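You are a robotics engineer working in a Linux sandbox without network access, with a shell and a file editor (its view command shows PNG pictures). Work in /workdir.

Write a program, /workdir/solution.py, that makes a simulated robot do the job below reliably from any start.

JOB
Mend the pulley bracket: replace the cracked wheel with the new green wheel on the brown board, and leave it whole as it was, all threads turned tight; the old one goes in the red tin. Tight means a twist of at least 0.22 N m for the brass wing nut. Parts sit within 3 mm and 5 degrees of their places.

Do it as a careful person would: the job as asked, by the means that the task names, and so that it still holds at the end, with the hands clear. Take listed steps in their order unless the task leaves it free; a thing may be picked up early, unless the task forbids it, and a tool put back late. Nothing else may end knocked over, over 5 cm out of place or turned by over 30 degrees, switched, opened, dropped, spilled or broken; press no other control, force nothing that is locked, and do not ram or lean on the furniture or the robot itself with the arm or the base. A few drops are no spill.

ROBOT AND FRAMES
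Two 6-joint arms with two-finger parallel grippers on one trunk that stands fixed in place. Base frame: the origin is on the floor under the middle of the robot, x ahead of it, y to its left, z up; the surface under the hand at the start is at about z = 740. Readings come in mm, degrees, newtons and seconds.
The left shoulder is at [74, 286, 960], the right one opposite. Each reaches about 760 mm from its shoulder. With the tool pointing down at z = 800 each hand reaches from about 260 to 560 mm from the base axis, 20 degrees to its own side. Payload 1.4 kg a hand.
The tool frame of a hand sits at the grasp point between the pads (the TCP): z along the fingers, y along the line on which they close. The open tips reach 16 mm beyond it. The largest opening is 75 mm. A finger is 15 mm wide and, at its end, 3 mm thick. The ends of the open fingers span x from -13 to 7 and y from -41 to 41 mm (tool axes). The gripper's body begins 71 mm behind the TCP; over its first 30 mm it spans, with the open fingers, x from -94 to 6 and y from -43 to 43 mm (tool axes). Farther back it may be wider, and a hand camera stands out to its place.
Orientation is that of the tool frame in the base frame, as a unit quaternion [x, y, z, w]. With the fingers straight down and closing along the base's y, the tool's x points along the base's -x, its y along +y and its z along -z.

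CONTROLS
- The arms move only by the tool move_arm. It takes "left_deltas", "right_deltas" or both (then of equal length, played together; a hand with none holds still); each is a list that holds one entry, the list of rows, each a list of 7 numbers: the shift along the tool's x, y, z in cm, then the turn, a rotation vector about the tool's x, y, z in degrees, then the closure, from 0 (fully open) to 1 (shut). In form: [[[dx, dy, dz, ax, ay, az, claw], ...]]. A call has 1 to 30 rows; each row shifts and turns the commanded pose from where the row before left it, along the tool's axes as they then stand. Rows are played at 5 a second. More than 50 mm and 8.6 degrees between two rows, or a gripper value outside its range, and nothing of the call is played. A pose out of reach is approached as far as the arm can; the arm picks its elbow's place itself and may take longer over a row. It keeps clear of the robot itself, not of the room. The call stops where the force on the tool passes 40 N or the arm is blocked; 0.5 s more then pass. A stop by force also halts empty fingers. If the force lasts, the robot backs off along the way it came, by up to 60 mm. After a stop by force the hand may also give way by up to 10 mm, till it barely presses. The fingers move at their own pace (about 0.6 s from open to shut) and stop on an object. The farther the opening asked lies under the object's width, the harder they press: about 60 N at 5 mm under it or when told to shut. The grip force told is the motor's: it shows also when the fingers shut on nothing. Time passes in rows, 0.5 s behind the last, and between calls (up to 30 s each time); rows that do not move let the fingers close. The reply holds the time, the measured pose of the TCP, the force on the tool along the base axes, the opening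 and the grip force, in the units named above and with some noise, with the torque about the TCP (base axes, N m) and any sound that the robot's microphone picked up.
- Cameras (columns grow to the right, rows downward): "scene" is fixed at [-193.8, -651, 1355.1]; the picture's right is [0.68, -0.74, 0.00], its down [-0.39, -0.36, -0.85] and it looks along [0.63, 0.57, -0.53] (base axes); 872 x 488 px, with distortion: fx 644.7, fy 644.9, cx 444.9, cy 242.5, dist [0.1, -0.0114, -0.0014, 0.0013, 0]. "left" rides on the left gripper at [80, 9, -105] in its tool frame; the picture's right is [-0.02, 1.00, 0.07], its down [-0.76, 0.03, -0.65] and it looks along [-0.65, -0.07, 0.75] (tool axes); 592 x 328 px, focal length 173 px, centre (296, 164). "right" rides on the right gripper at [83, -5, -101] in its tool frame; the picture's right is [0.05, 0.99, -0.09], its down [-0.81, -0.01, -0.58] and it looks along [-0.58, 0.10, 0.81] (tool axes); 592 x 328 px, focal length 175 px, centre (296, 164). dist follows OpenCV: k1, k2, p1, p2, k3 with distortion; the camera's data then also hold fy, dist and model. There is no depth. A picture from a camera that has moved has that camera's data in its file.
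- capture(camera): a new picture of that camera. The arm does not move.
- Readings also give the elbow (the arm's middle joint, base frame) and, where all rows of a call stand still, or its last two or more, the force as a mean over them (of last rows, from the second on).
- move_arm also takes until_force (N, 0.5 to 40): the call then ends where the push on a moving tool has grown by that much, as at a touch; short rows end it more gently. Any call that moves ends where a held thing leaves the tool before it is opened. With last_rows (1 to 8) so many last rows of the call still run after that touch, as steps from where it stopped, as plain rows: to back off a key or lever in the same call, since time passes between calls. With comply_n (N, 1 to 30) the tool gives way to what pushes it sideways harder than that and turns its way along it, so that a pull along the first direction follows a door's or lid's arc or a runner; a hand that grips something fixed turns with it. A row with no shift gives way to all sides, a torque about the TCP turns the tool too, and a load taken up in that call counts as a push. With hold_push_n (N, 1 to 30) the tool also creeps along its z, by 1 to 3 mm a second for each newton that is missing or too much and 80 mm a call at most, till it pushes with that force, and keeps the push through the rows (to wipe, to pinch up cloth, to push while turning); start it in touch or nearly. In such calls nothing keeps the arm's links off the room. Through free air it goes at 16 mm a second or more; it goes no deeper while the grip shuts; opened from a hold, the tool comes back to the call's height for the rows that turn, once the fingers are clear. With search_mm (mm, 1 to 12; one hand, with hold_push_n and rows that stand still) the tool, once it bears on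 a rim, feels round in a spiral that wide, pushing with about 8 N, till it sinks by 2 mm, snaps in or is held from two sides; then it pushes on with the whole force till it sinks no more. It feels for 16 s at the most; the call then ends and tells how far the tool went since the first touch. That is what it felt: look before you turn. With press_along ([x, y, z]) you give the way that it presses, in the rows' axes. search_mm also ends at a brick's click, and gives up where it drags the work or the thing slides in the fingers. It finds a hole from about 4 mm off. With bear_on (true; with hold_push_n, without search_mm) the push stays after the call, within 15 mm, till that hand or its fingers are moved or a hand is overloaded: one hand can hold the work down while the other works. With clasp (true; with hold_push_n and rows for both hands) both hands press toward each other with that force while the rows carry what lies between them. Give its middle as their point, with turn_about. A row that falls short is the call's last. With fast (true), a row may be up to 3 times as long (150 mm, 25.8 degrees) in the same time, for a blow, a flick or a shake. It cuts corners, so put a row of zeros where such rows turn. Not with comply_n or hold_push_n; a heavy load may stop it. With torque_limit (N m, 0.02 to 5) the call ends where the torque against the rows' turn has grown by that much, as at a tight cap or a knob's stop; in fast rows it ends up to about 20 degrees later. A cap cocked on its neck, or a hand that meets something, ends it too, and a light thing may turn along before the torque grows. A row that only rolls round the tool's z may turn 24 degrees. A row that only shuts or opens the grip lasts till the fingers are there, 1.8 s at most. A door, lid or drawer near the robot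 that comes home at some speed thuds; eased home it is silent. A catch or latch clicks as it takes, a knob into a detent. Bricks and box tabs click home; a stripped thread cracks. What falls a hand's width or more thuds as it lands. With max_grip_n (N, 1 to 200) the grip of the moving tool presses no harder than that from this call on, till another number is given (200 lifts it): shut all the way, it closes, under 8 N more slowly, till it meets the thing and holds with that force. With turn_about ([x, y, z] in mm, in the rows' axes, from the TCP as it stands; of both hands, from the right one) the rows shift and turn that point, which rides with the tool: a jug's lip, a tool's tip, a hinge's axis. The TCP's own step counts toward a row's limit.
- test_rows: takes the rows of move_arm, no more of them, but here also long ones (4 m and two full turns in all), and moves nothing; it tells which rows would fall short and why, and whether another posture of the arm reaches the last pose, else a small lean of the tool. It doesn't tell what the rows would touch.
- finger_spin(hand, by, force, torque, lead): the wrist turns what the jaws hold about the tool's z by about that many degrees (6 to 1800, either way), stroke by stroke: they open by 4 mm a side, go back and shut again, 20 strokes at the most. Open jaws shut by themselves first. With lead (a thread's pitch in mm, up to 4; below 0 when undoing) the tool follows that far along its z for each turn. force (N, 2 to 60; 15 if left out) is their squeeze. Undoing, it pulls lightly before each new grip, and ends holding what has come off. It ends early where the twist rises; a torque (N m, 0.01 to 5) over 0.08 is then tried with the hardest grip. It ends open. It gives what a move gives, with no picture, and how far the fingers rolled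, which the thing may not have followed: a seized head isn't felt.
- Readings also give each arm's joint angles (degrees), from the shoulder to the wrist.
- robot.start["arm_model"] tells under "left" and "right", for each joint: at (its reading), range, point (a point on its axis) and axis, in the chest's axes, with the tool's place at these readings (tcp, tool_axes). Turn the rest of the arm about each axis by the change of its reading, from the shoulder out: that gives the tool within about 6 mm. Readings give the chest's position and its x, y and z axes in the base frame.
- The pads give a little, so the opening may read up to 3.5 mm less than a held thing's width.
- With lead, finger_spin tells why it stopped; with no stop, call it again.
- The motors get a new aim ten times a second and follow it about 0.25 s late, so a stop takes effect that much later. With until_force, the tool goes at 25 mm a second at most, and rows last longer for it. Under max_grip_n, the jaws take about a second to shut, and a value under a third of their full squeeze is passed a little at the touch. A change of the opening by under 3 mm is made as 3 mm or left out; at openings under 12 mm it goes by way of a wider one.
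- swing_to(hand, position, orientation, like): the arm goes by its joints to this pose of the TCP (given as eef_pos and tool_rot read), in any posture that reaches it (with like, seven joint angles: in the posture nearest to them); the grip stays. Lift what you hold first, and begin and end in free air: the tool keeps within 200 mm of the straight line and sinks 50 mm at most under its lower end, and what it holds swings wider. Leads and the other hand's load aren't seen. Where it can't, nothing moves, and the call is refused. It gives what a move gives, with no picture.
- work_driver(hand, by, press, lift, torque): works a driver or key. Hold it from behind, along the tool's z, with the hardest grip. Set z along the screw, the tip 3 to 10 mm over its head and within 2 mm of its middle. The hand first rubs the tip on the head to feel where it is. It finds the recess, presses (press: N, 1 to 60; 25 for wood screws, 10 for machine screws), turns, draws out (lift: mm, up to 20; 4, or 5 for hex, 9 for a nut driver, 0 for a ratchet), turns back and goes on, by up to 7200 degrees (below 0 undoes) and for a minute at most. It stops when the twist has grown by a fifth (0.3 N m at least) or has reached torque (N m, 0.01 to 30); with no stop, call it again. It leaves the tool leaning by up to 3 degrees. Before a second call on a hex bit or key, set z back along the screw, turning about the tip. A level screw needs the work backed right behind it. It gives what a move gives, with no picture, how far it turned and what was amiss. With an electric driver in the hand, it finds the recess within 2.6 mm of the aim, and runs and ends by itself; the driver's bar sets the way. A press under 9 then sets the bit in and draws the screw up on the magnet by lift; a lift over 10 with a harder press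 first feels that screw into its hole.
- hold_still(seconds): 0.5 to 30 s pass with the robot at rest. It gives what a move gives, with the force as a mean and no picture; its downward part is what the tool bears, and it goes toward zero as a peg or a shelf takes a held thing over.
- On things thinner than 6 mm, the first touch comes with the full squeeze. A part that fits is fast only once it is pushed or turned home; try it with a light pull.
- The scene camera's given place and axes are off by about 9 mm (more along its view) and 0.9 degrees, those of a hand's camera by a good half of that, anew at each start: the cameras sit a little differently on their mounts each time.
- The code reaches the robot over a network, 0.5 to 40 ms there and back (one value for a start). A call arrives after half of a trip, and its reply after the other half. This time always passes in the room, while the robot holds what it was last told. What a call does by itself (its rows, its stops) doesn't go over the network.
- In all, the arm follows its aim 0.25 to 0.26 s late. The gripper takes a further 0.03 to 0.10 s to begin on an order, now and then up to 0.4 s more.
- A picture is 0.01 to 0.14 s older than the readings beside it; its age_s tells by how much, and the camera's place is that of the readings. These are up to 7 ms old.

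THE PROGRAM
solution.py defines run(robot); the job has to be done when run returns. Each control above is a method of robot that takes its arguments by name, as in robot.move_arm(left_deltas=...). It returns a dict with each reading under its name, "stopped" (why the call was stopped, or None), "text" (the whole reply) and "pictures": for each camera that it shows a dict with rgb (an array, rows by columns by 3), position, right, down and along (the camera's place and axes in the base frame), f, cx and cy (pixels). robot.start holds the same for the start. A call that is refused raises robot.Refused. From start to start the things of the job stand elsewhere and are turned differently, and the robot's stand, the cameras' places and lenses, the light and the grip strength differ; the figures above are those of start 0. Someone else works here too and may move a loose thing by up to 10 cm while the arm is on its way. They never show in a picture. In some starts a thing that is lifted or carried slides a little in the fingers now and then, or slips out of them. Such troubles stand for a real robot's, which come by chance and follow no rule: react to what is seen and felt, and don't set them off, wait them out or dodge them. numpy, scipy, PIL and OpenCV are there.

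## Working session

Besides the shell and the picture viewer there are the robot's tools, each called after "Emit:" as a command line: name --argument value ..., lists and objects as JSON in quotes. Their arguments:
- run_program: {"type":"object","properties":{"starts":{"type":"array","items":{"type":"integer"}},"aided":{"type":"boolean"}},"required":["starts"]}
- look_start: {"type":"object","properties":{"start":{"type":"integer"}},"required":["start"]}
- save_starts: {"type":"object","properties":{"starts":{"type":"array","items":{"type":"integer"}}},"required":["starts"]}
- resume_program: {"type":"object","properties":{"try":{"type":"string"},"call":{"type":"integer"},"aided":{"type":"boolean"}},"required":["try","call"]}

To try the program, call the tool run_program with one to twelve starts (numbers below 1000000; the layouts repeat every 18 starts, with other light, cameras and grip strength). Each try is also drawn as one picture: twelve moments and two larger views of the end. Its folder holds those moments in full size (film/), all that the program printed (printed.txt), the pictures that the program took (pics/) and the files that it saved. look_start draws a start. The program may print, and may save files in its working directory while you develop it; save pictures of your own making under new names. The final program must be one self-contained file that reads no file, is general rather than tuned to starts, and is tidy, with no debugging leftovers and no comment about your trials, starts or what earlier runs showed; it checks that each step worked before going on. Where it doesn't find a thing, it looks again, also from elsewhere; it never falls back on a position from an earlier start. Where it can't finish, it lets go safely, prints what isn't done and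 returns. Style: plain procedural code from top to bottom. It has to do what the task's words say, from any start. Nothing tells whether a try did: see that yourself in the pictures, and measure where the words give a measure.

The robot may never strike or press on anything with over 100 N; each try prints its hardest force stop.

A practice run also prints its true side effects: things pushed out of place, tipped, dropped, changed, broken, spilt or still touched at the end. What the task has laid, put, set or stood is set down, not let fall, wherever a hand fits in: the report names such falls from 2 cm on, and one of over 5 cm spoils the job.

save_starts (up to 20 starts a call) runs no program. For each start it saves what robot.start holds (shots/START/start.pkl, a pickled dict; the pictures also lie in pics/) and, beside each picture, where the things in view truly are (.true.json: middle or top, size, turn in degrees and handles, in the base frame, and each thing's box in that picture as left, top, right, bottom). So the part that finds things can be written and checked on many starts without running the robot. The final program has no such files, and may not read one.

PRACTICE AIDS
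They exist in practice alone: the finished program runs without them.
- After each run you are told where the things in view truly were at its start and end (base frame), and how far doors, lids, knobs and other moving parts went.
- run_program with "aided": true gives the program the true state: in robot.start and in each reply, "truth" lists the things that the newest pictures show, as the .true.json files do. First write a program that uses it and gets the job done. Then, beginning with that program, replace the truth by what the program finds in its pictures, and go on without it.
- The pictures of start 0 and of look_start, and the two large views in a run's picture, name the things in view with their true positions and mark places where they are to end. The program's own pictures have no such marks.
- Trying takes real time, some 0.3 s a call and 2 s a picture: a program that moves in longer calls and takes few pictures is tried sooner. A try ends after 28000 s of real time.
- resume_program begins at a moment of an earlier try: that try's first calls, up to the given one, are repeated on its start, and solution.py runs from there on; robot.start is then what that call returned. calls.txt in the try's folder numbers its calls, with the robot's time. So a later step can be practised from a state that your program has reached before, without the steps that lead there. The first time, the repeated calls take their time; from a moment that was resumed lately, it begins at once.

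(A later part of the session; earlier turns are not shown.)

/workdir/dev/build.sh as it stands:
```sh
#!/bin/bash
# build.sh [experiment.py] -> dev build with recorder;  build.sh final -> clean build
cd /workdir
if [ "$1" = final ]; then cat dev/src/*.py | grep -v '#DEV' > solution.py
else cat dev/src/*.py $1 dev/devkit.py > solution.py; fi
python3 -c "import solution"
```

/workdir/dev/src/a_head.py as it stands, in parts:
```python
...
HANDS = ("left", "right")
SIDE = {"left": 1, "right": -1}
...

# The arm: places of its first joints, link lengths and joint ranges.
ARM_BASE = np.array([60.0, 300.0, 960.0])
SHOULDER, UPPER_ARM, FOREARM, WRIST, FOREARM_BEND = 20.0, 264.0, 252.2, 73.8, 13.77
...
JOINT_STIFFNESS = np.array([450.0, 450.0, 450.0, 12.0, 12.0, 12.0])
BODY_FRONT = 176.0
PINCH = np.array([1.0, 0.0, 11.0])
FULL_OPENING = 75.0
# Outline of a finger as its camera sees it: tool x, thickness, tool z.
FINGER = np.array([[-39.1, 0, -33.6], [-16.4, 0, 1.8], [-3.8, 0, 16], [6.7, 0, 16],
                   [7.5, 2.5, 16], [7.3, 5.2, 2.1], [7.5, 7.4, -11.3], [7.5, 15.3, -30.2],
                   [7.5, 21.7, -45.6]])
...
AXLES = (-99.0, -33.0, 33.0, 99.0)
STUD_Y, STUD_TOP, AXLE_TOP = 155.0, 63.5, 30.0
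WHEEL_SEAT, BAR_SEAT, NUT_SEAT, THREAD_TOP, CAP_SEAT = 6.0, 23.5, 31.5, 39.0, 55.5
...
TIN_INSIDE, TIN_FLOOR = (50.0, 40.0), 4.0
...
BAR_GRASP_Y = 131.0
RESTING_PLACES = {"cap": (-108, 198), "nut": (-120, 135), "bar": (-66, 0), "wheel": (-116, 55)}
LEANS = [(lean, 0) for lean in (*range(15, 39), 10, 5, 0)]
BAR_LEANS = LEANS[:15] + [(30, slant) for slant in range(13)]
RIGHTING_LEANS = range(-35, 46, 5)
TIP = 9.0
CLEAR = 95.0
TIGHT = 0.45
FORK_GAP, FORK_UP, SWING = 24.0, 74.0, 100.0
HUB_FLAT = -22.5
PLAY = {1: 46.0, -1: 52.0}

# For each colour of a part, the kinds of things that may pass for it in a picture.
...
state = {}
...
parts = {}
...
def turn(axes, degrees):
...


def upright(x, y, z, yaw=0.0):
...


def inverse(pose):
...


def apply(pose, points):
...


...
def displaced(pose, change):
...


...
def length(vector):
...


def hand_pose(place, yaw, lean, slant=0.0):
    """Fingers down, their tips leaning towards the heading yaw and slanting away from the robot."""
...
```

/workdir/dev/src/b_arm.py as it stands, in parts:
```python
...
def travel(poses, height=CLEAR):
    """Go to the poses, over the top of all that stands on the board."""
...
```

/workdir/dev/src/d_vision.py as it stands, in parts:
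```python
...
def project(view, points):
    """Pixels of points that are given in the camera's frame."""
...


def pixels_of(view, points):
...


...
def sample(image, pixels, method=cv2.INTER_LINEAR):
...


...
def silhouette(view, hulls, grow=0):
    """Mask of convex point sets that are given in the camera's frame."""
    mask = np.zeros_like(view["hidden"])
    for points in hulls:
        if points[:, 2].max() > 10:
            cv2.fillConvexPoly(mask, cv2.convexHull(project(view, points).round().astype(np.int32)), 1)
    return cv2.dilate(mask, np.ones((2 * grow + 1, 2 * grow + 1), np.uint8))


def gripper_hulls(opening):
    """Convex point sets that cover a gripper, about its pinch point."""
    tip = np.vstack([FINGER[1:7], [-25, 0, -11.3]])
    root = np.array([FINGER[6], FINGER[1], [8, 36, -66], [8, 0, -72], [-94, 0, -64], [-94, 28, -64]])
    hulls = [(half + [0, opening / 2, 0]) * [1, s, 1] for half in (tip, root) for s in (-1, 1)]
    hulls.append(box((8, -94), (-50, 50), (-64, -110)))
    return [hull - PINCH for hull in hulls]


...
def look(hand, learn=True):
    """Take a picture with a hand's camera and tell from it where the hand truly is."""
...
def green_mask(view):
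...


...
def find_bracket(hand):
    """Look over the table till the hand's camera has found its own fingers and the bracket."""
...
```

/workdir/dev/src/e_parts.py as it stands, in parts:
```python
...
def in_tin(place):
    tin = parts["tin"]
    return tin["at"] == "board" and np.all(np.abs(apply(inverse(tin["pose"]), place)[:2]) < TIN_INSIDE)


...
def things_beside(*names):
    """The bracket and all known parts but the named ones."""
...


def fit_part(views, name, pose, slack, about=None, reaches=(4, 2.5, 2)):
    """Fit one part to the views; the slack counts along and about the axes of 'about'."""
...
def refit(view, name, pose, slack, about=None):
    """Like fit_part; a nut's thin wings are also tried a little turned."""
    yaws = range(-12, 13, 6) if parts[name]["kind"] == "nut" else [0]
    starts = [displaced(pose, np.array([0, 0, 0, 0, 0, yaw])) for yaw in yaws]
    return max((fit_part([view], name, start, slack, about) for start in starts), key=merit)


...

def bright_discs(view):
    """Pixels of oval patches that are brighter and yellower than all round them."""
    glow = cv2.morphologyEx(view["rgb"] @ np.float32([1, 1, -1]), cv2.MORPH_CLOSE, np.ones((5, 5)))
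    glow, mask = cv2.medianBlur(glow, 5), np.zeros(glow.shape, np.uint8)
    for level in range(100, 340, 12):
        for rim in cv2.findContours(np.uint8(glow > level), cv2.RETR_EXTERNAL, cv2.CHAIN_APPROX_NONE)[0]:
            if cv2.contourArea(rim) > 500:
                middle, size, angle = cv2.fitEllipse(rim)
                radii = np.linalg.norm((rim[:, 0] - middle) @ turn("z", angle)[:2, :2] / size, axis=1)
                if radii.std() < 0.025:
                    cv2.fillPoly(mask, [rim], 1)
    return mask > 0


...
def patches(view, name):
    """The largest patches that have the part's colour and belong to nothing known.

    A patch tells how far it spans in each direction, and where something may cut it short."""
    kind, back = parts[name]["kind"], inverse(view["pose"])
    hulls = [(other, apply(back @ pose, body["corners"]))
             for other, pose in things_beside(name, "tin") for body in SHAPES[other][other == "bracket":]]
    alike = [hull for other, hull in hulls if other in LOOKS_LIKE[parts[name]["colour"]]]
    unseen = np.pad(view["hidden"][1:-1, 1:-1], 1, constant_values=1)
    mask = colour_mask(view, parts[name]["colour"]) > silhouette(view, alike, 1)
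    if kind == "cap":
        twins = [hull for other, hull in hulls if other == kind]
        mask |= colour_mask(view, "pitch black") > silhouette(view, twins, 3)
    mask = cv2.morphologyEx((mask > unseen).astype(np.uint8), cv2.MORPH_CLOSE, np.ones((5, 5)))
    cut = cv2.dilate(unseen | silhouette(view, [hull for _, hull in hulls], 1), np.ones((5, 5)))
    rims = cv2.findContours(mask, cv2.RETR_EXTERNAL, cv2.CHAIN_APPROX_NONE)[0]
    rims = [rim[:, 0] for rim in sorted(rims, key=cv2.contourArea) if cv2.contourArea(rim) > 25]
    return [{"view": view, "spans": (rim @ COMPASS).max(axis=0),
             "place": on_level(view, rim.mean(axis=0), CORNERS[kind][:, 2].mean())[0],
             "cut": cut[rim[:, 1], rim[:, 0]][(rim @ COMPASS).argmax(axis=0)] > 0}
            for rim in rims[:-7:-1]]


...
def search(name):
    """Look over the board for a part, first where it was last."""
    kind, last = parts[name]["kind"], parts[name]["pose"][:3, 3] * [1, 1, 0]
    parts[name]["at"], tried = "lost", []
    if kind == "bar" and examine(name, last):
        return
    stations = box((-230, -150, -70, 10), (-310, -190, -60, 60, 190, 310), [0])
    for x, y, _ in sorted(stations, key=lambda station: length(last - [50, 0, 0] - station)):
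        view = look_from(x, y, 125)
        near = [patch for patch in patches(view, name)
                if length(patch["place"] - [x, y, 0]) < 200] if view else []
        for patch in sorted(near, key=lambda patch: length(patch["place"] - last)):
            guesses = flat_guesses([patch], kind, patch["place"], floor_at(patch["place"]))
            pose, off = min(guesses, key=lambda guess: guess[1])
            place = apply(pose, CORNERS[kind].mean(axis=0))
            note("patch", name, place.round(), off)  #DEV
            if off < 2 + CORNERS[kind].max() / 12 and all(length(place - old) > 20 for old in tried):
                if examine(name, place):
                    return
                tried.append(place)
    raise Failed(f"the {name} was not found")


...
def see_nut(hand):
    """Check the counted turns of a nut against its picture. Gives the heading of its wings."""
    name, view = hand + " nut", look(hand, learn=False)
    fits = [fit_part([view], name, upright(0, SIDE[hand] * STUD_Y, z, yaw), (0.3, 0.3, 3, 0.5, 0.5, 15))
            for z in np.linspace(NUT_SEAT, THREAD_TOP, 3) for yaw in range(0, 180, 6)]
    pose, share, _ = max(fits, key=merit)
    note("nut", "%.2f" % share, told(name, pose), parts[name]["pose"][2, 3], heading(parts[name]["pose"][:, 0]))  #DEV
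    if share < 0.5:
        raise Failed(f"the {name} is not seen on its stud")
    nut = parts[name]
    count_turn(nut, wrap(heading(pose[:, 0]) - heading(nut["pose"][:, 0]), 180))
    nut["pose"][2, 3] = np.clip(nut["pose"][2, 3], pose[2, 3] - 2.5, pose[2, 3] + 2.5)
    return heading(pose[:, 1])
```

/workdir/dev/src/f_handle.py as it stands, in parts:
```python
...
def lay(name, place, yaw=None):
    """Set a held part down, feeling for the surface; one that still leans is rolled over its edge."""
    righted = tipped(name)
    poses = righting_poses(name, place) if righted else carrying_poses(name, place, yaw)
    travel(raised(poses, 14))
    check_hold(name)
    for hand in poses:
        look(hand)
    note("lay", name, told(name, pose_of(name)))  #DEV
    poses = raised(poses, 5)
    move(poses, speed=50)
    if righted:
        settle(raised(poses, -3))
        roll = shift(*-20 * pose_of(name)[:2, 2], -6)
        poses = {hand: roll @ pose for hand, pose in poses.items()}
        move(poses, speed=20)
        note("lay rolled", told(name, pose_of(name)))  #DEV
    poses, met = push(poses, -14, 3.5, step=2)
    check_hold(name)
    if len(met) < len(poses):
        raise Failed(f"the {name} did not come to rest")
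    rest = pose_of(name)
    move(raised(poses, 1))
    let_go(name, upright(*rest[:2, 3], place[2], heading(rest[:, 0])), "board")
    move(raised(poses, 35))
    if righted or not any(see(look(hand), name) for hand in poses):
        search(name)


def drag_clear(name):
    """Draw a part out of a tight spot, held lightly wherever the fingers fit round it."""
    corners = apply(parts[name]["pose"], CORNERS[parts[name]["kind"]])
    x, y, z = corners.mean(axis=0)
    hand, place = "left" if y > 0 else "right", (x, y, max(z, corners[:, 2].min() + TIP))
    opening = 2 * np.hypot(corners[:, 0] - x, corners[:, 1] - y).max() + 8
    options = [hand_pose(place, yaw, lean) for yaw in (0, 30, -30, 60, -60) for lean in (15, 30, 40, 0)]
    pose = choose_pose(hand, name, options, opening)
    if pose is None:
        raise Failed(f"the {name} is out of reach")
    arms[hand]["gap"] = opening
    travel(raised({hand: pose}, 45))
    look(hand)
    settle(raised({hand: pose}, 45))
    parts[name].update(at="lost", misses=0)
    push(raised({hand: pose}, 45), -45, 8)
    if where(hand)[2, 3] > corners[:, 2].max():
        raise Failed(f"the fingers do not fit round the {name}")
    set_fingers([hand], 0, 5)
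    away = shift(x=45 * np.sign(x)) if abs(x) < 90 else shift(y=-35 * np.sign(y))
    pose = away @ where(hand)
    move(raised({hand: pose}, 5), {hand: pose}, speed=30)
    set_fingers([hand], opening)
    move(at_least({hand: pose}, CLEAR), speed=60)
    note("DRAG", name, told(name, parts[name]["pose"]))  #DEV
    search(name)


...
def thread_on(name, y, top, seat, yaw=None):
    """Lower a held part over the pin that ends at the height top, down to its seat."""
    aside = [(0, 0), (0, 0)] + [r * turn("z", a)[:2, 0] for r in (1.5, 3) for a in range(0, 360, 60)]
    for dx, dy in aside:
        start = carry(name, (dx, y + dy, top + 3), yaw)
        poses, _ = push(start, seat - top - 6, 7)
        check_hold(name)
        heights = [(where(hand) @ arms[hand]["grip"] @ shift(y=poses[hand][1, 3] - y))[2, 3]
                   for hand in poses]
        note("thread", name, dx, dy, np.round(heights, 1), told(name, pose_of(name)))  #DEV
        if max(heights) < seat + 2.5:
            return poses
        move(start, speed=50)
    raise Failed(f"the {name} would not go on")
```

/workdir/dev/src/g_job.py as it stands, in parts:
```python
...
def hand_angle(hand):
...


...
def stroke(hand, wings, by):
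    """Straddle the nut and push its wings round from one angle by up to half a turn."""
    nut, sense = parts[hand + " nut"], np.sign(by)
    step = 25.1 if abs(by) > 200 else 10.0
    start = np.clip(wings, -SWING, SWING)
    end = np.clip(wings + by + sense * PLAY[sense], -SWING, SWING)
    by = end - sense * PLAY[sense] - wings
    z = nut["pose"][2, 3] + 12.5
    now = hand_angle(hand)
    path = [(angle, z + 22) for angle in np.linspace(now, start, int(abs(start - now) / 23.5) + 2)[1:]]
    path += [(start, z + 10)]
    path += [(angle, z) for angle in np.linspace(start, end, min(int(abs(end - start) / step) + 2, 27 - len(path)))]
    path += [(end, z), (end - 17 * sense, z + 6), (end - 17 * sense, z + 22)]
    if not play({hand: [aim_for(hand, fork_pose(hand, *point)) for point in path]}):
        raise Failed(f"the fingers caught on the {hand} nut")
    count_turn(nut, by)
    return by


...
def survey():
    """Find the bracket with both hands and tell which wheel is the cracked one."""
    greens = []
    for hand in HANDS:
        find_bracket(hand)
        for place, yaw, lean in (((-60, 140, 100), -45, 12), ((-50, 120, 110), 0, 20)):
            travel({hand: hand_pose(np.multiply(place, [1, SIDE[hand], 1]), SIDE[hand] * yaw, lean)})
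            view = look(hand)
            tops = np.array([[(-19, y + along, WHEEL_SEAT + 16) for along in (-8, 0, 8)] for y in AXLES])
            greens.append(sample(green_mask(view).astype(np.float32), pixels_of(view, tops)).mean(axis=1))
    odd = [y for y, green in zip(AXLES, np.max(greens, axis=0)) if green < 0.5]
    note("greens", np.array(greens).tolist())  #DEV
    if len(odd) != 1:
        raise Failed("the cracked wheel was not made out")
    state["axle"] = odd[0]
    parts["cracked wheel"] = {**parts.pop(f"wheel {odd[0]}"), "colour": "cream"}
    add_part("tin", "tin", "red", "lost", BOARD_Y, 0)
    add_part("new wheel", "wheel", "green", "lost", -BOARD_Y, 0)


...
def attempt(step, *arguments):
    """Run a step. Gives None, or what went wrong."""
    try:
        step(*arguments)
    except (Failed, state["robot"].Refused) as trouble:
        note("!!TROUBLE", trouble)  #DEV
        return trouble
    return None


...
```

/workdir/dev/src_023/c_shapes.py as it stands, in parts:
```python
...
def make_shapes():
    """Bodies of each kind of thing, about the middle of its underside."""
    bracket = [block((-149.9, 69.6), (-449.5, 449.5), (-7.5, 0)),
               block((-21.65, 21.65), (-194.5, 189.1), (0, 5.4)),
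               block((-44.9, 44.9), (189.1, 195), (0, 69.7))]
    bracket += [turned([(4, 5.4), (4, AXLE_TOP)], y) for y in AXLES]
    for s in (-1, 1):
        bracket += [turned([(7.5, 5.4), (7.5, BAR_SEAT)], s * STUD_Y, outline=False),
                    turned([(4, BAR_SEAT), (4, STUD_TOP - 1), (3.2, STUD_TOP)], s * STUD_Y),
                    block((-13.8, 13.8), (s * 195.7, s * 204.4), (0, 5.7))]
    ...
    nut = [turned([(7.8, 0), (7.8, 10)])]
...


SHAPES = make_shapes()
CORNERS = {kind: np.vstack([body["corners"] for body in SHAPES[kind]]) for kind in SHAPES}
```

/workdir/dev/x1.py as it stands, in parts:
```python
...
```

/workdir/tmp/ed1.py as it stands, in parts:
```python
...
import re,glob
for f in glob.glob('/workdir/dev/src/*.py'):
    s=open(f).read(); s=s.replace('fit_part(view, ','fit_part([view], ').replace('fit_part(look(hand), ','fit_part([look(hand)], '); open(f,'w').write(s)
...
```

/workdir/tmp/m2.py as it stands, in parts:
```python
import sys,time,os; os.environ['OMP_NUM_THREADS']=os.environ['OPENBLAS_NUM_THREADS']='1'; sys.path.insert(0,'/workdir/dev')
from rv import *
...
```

```bash
cd /workdir && python3 - <<'E'
import sys,re,glob; sys.path.insert(0,'/workdir/dev'); from ed import *
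sub('''            cv2.fillConvexPoly(mask, cv2.convexHull(project(view, points).round().astype(np.int32)), 1)
''','''            pixels = project(view, points).round().astype(np.int32)
            cv2.fillConvexPoly(mask, cv2.convexHull(pixels), 1)
''')
sub('''    root = np.array([FINGER[6], FINGER[1], [8, 36, -66], [8, 0, -72], [-94, 0, -64], [-94, 28, -64]])
''','''    root = np.array([FINGER[6], FINGER[1], [8, 36, -66], [8, 0, -72],
                     [-94, 0, -64], [-94, 28, -64]])
''')
sub('''    tin = parts["tin"]
    return tin["at"] == "board" and np.all(np.abs(apply(inverse(tin["pose"]), place)[:2]) < TIN_INSIDE)
''','''    inside = apply(inverse(parts["tin"]["pose"]), place)[:2]
    return parts["tin"]["at"] == "board" and np.all(np.abs(inside) < TIN_INSIDE)
''')
fn('''def rims_of(mask, least_area):
    """The pixels round each patch of a mask, the largest patch first."""
    rims = cv2.findContours(mask.astype(np.uint8), cv2.RETR_EXTERNAL, cv2.CHAIN_APPROX_NONE)[0]
    return [rim[:, 0] for rim in sorted(rims, key=cv2.contourArea, reverse=True)
            if cv2.contourArea(rim) > least_area]


def bright_discs(view):
    """Pixels of oval patches that are brighter and yellower than all round them."""
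    glow = cv2.morphologyEx(view["rgb"] @ np.float32([1, 1, -1]), cv2.MORPH_CLOSE, np.ones((5, 5)))
    glow, mask = cv2.medianBlur(glow, 5), np.zeros(glow.shape, np.uint8)
    for level in range(100, 340, 12):
        for rim in rims_of(glow > level, 500):
            middle, size, angle = cv2.fitEllipse(rim)
            radii = np.linalg.norm((rim - middle) @ turn("z", angle)[:2, :2] / size, axis=1)
            if radii.std() < 0.025:
                cv2.fillPoly(mask, [rim], 1)
    return mask > 0
''','bright_discs')
sub('''    rims = cv2.findContours(mask, cv2.RETR_EXTERNAL, cv2.CHAIN_APPROX_NONE)[0]
    rims = [rim[:, 0] for rim in sorted(rims, key=cv2.contourArea) if cv2.contourArea(rim) > 25]
''','')
sub('for rim in rims[:-7:-1]]','for rim in rims_of(mask, 25)[:6]]')
sub('''             for other, pose in things_beside(name, "tin") for body in SHAPES[other][other == "bracket":]]
''','''             for other, pose in things_beside(name, "tin") for body in SHAPES[other]
             if body is not BOARD]
''')
sub('''SHAPES = make_shapes()
''','''SHAPES = make_shapes()
BOARD = SHAPES["bracket"][0]
''')
sub('''            if off < 2 + CORNERS[kind].max() / 12 and all(length(place - old) > 20 for old in tried):
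''','''            likely = off < 2 + CORNERS[kind].max() / 12
            if likely and all(length(place - old) > 20 for old in tried):
''')
sub('''    fits = [fit_part([view], name, upright(0, SIDE[hand] * STUD_Y, z, yaw), (0.3, 0.3, 3, 0.5, 0.5, 15))
            for z in np.linspace(NUT_SEAT, THREAD_TOP, 3) for yaw in range(0, 180, 6)]
''','''    guesses = [upright(0, SIDE[hand] * STUD_Y, z, yaw)
               for z in np.linspace(NUT_SEAT, THREAD_TOP, 3) for yaw in range(0, 180, 6)]
    fits = [fit_part([view], name, guess, (0.3, 0.3, 3, 0.5, 0.5, 15)) for guess in guesses]
''')
sub('''feeling for the surface; one that still leans is rolled over its edge."""''','''feeling for the surface; one that leans is rolled over its edge."""''')
sub('''    options = [hand_pose(place, yaw, lean) for yaw in (0, 30, -30, 60, -60) for lean in (15, 30, 40, 0)]
''','''    options = [hand_pose(place, yaw, lean)
               for yaw in (0, 30, -30, 60, -60) for lean in (15, 30, 40, 0)]
''')
sub('''    aside = [(0, 0), (0, 0)] + [r * turn("z", a)[:2, 0] for r in (1.5, 3) for a in range(0, 360, 60)]
    for dx, dy in aside:
''','''    rings = [radius * turn("z", angle)[:2, 0] for radius in (1.5, 3) for angle in range(0, 360, 60)]
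    for dx, dy in [(0, 0), (0, 0)] + rings:
''')
sub('''    now = hand_angle(hand)
    path = [(angle, z + 22) for angle in np.linspace(now, start, int(abs(start - now) / 23.5) + 2)[1:]]
    path += [(start, z + 10)]
    path += [(angle, z) for angle in np.linspace(start, end, min(int(abs(end - start) / step) + 2, 27 - len(path)))]
    path += [(end, z), (end - 17 * sense, z + 6), (end - 17 * sense, z + 22)]
''','''    now = hand_angle(hand)
    back = np.linspace(now, start, int(abs(start - now) / 23.5) + 2)[1:]
    forth = np.linspace(start, end, min(int(abs(end - start) / step) + 2, 26 - len(back)))
    path = [(angle, z + 22) for angle in back] + [(start, z + 10)] + [(angle, z) for angle in forth]
    path += [(end, z), (end - 17 * sense, z + 6), (end - 17 * sense, z + 22)]
''')
sub('''    greens = []
    for hand in HANDS:
        find_bracket(hand)
        for place, yaw, lean in (((-60, 140, 100), -45, 12), ((-50, 120, 110), 0, 20)):
            travel({hand: hand_pose(np.multiply(place, [1, SIDE[hand], 1]), SIDE[hand] * yaw, lean)})
            view = look(hand)
            tops = np.array([[(-19, y + along, WHEEL_SEAT + 16) for along in (-8, 0, 8)] for y in AXLES])
            greens.append(sample(green_mask(view).astype(np.float32), pixels_of(view, tops)).mean(axis=1))
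''','''    tops = np.array([[(-19, y + along, WHEEL_SEAT + 16) for along in (-8, 0, 8)] for y in AXLES])
    greens = []
    for hand in HANDS:
        find_bracket(hand)
        for x, y, z, yaw, lean in ((-60, 140, 100, -45, 12), (-50, 120, 110, 0, 20)):
            travel({hand: hand_pose((x, SIDE[hand] * y, z), SIDE[hand] * yaw, lean)})
            view = look(hand)
            mask = green_mask(view).astype(np.float32)
            greens.append(sample(mask, pixels_of(view, tops)).mean(axis=1))
''')
sub('''    """Bodies of each kind of thing, about the middle of its underside."""
''','''    """Bodies of each kind of thing, about the middle of its underside.

    The bracket comes with its board and with the stop blocks that keep it in place."""
''')
sub('''    starts = [displaced(pose, np.array([0, 0, 0, 0, 0, yaw])) for yaw in yaws]
    return max((fit_part([view], name, start, slack, about) for start in starts), key=merit)''','''    guesses = [displaced(pose, np.array([0, 0, 0, 0, 0, yaw])) for yaw in yaws]
    return max((fit_part([view], name, guess, slack, about) for guess in guesses), key=merit)''')
sub('''# The arm: places of its first joints, link lengths and joint ranges.
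''','''# The arm: place of its first joint, link lengths, joint ranges and stiffness (N m per radian).
''')
sub('''BODY_FRONT = 176.0
PINCH = np.array([1.0, 0.0, 11.0])
''','''BODY_FRONT = 176.0  # a hand's camera must stay ahead of this, in the base frame
PINCH = np.array([1.0, 0.0, 11.0])  # the pinch point in the tool frame
''')
sub('''RESTING_PLACES = {''','''# Where parts are kept while off the bracket (y counts towards the hand's own side).
RESTING_PLACES = {''')
sub('''LEANS = [(lean, 0) for lean in (*range''','''# How the hand may lean and slant in order to reach, the handiest first.
LEANS = [(lean, 0) for lean in (*range''')
sub('''TIP = 9.0
CLEAR = 95.0
TIGHT = 0.45
FORK_GAP, FORK_UP, SWING = 24.0, 74.0, 100.0
HUB_FLAT = -22.5
PLAY = {1: 46.0, -1: 52.0}
''','''TIP = 9.0  # least height of the pinch point over a surface
CLEAR = 95.0  # height at which a hand passes over all that stands on the board

# A nut is spun with the half-open fingers, like a fork, and tightened with a grip on its hub.
FORK_GAP, FORK_UP = 24.0, 74.0  # the fork's opening, and its height over the wings
SWING = 100.0  # how far the wrist rolls either way
PLAY = {1: 46.0, -1: 52.0}  # how far the fork turns, by its sense, till it meets the wings
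HUB_FLAT = -22.5  # the angle to the wings at which the hub offers two flats
TIGHT = 0.45  # N m as read: the 0.22 that count as tight, with a margin for the joints' friction
''')
sub('except (Failed, state["robot"].Refused) as trouble','except (Failed, state["robot"].Refused, ValueError) as trouble')
for p in sorted(glob.glob('/workdir/dev/src/*.py')):
    s=open(p).read().strip('\n')+'\n'
    open(p,'w').write(s if 'a_head' in p else '\n\n'+s)
E
dev/build.sh final; python3 dev/lint.py; dev/build.sh dev/x1.py && timeout 550 dev/fk 0 4,drop:leftcap:2 2>&1 | tail -4; python3 tmp/m2.py 023_start43 'cracked wheel' 6,-36,11 267 269 272 | head -4
```

```text
1819 lines 79087 chars
undefined []
0 t 610 [443 590s] ===== push the left cap on thread [-14, -13] caps [True, True]
4 t 615 [456 595s] ===== push the left cap on thread [-15, -15] caps [True, True] 
   [77 73s] !!FAKE drop leftcap 
[[ -0.53   0.85  -0.     0.05]
 [ -0.85  -0.53  -0.   -32.5 ]
 [ -0.     0.     1.     5.99]
 [  0.     0.     0.     1.  ]] 0.9118705092455737 327.9705667971409
```

```bash
cd /workdir && dev/build.sh final && cp -r dev/src dev/src_028 && cp solution.py dev/final_028.py && grep -n -i -E "note\(|truth|DEV|told\(|st\(hand|open\(|pickle|dbg" solution.py; md5sum solution.py
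```

```text
1569:def twist(hand):
1588:        tight = arms[hand]["torque"][2] > TIGHT and twist(hand) > TIGHT
a262f6d14317dc0fd76395430d55cf35  solution.py
```

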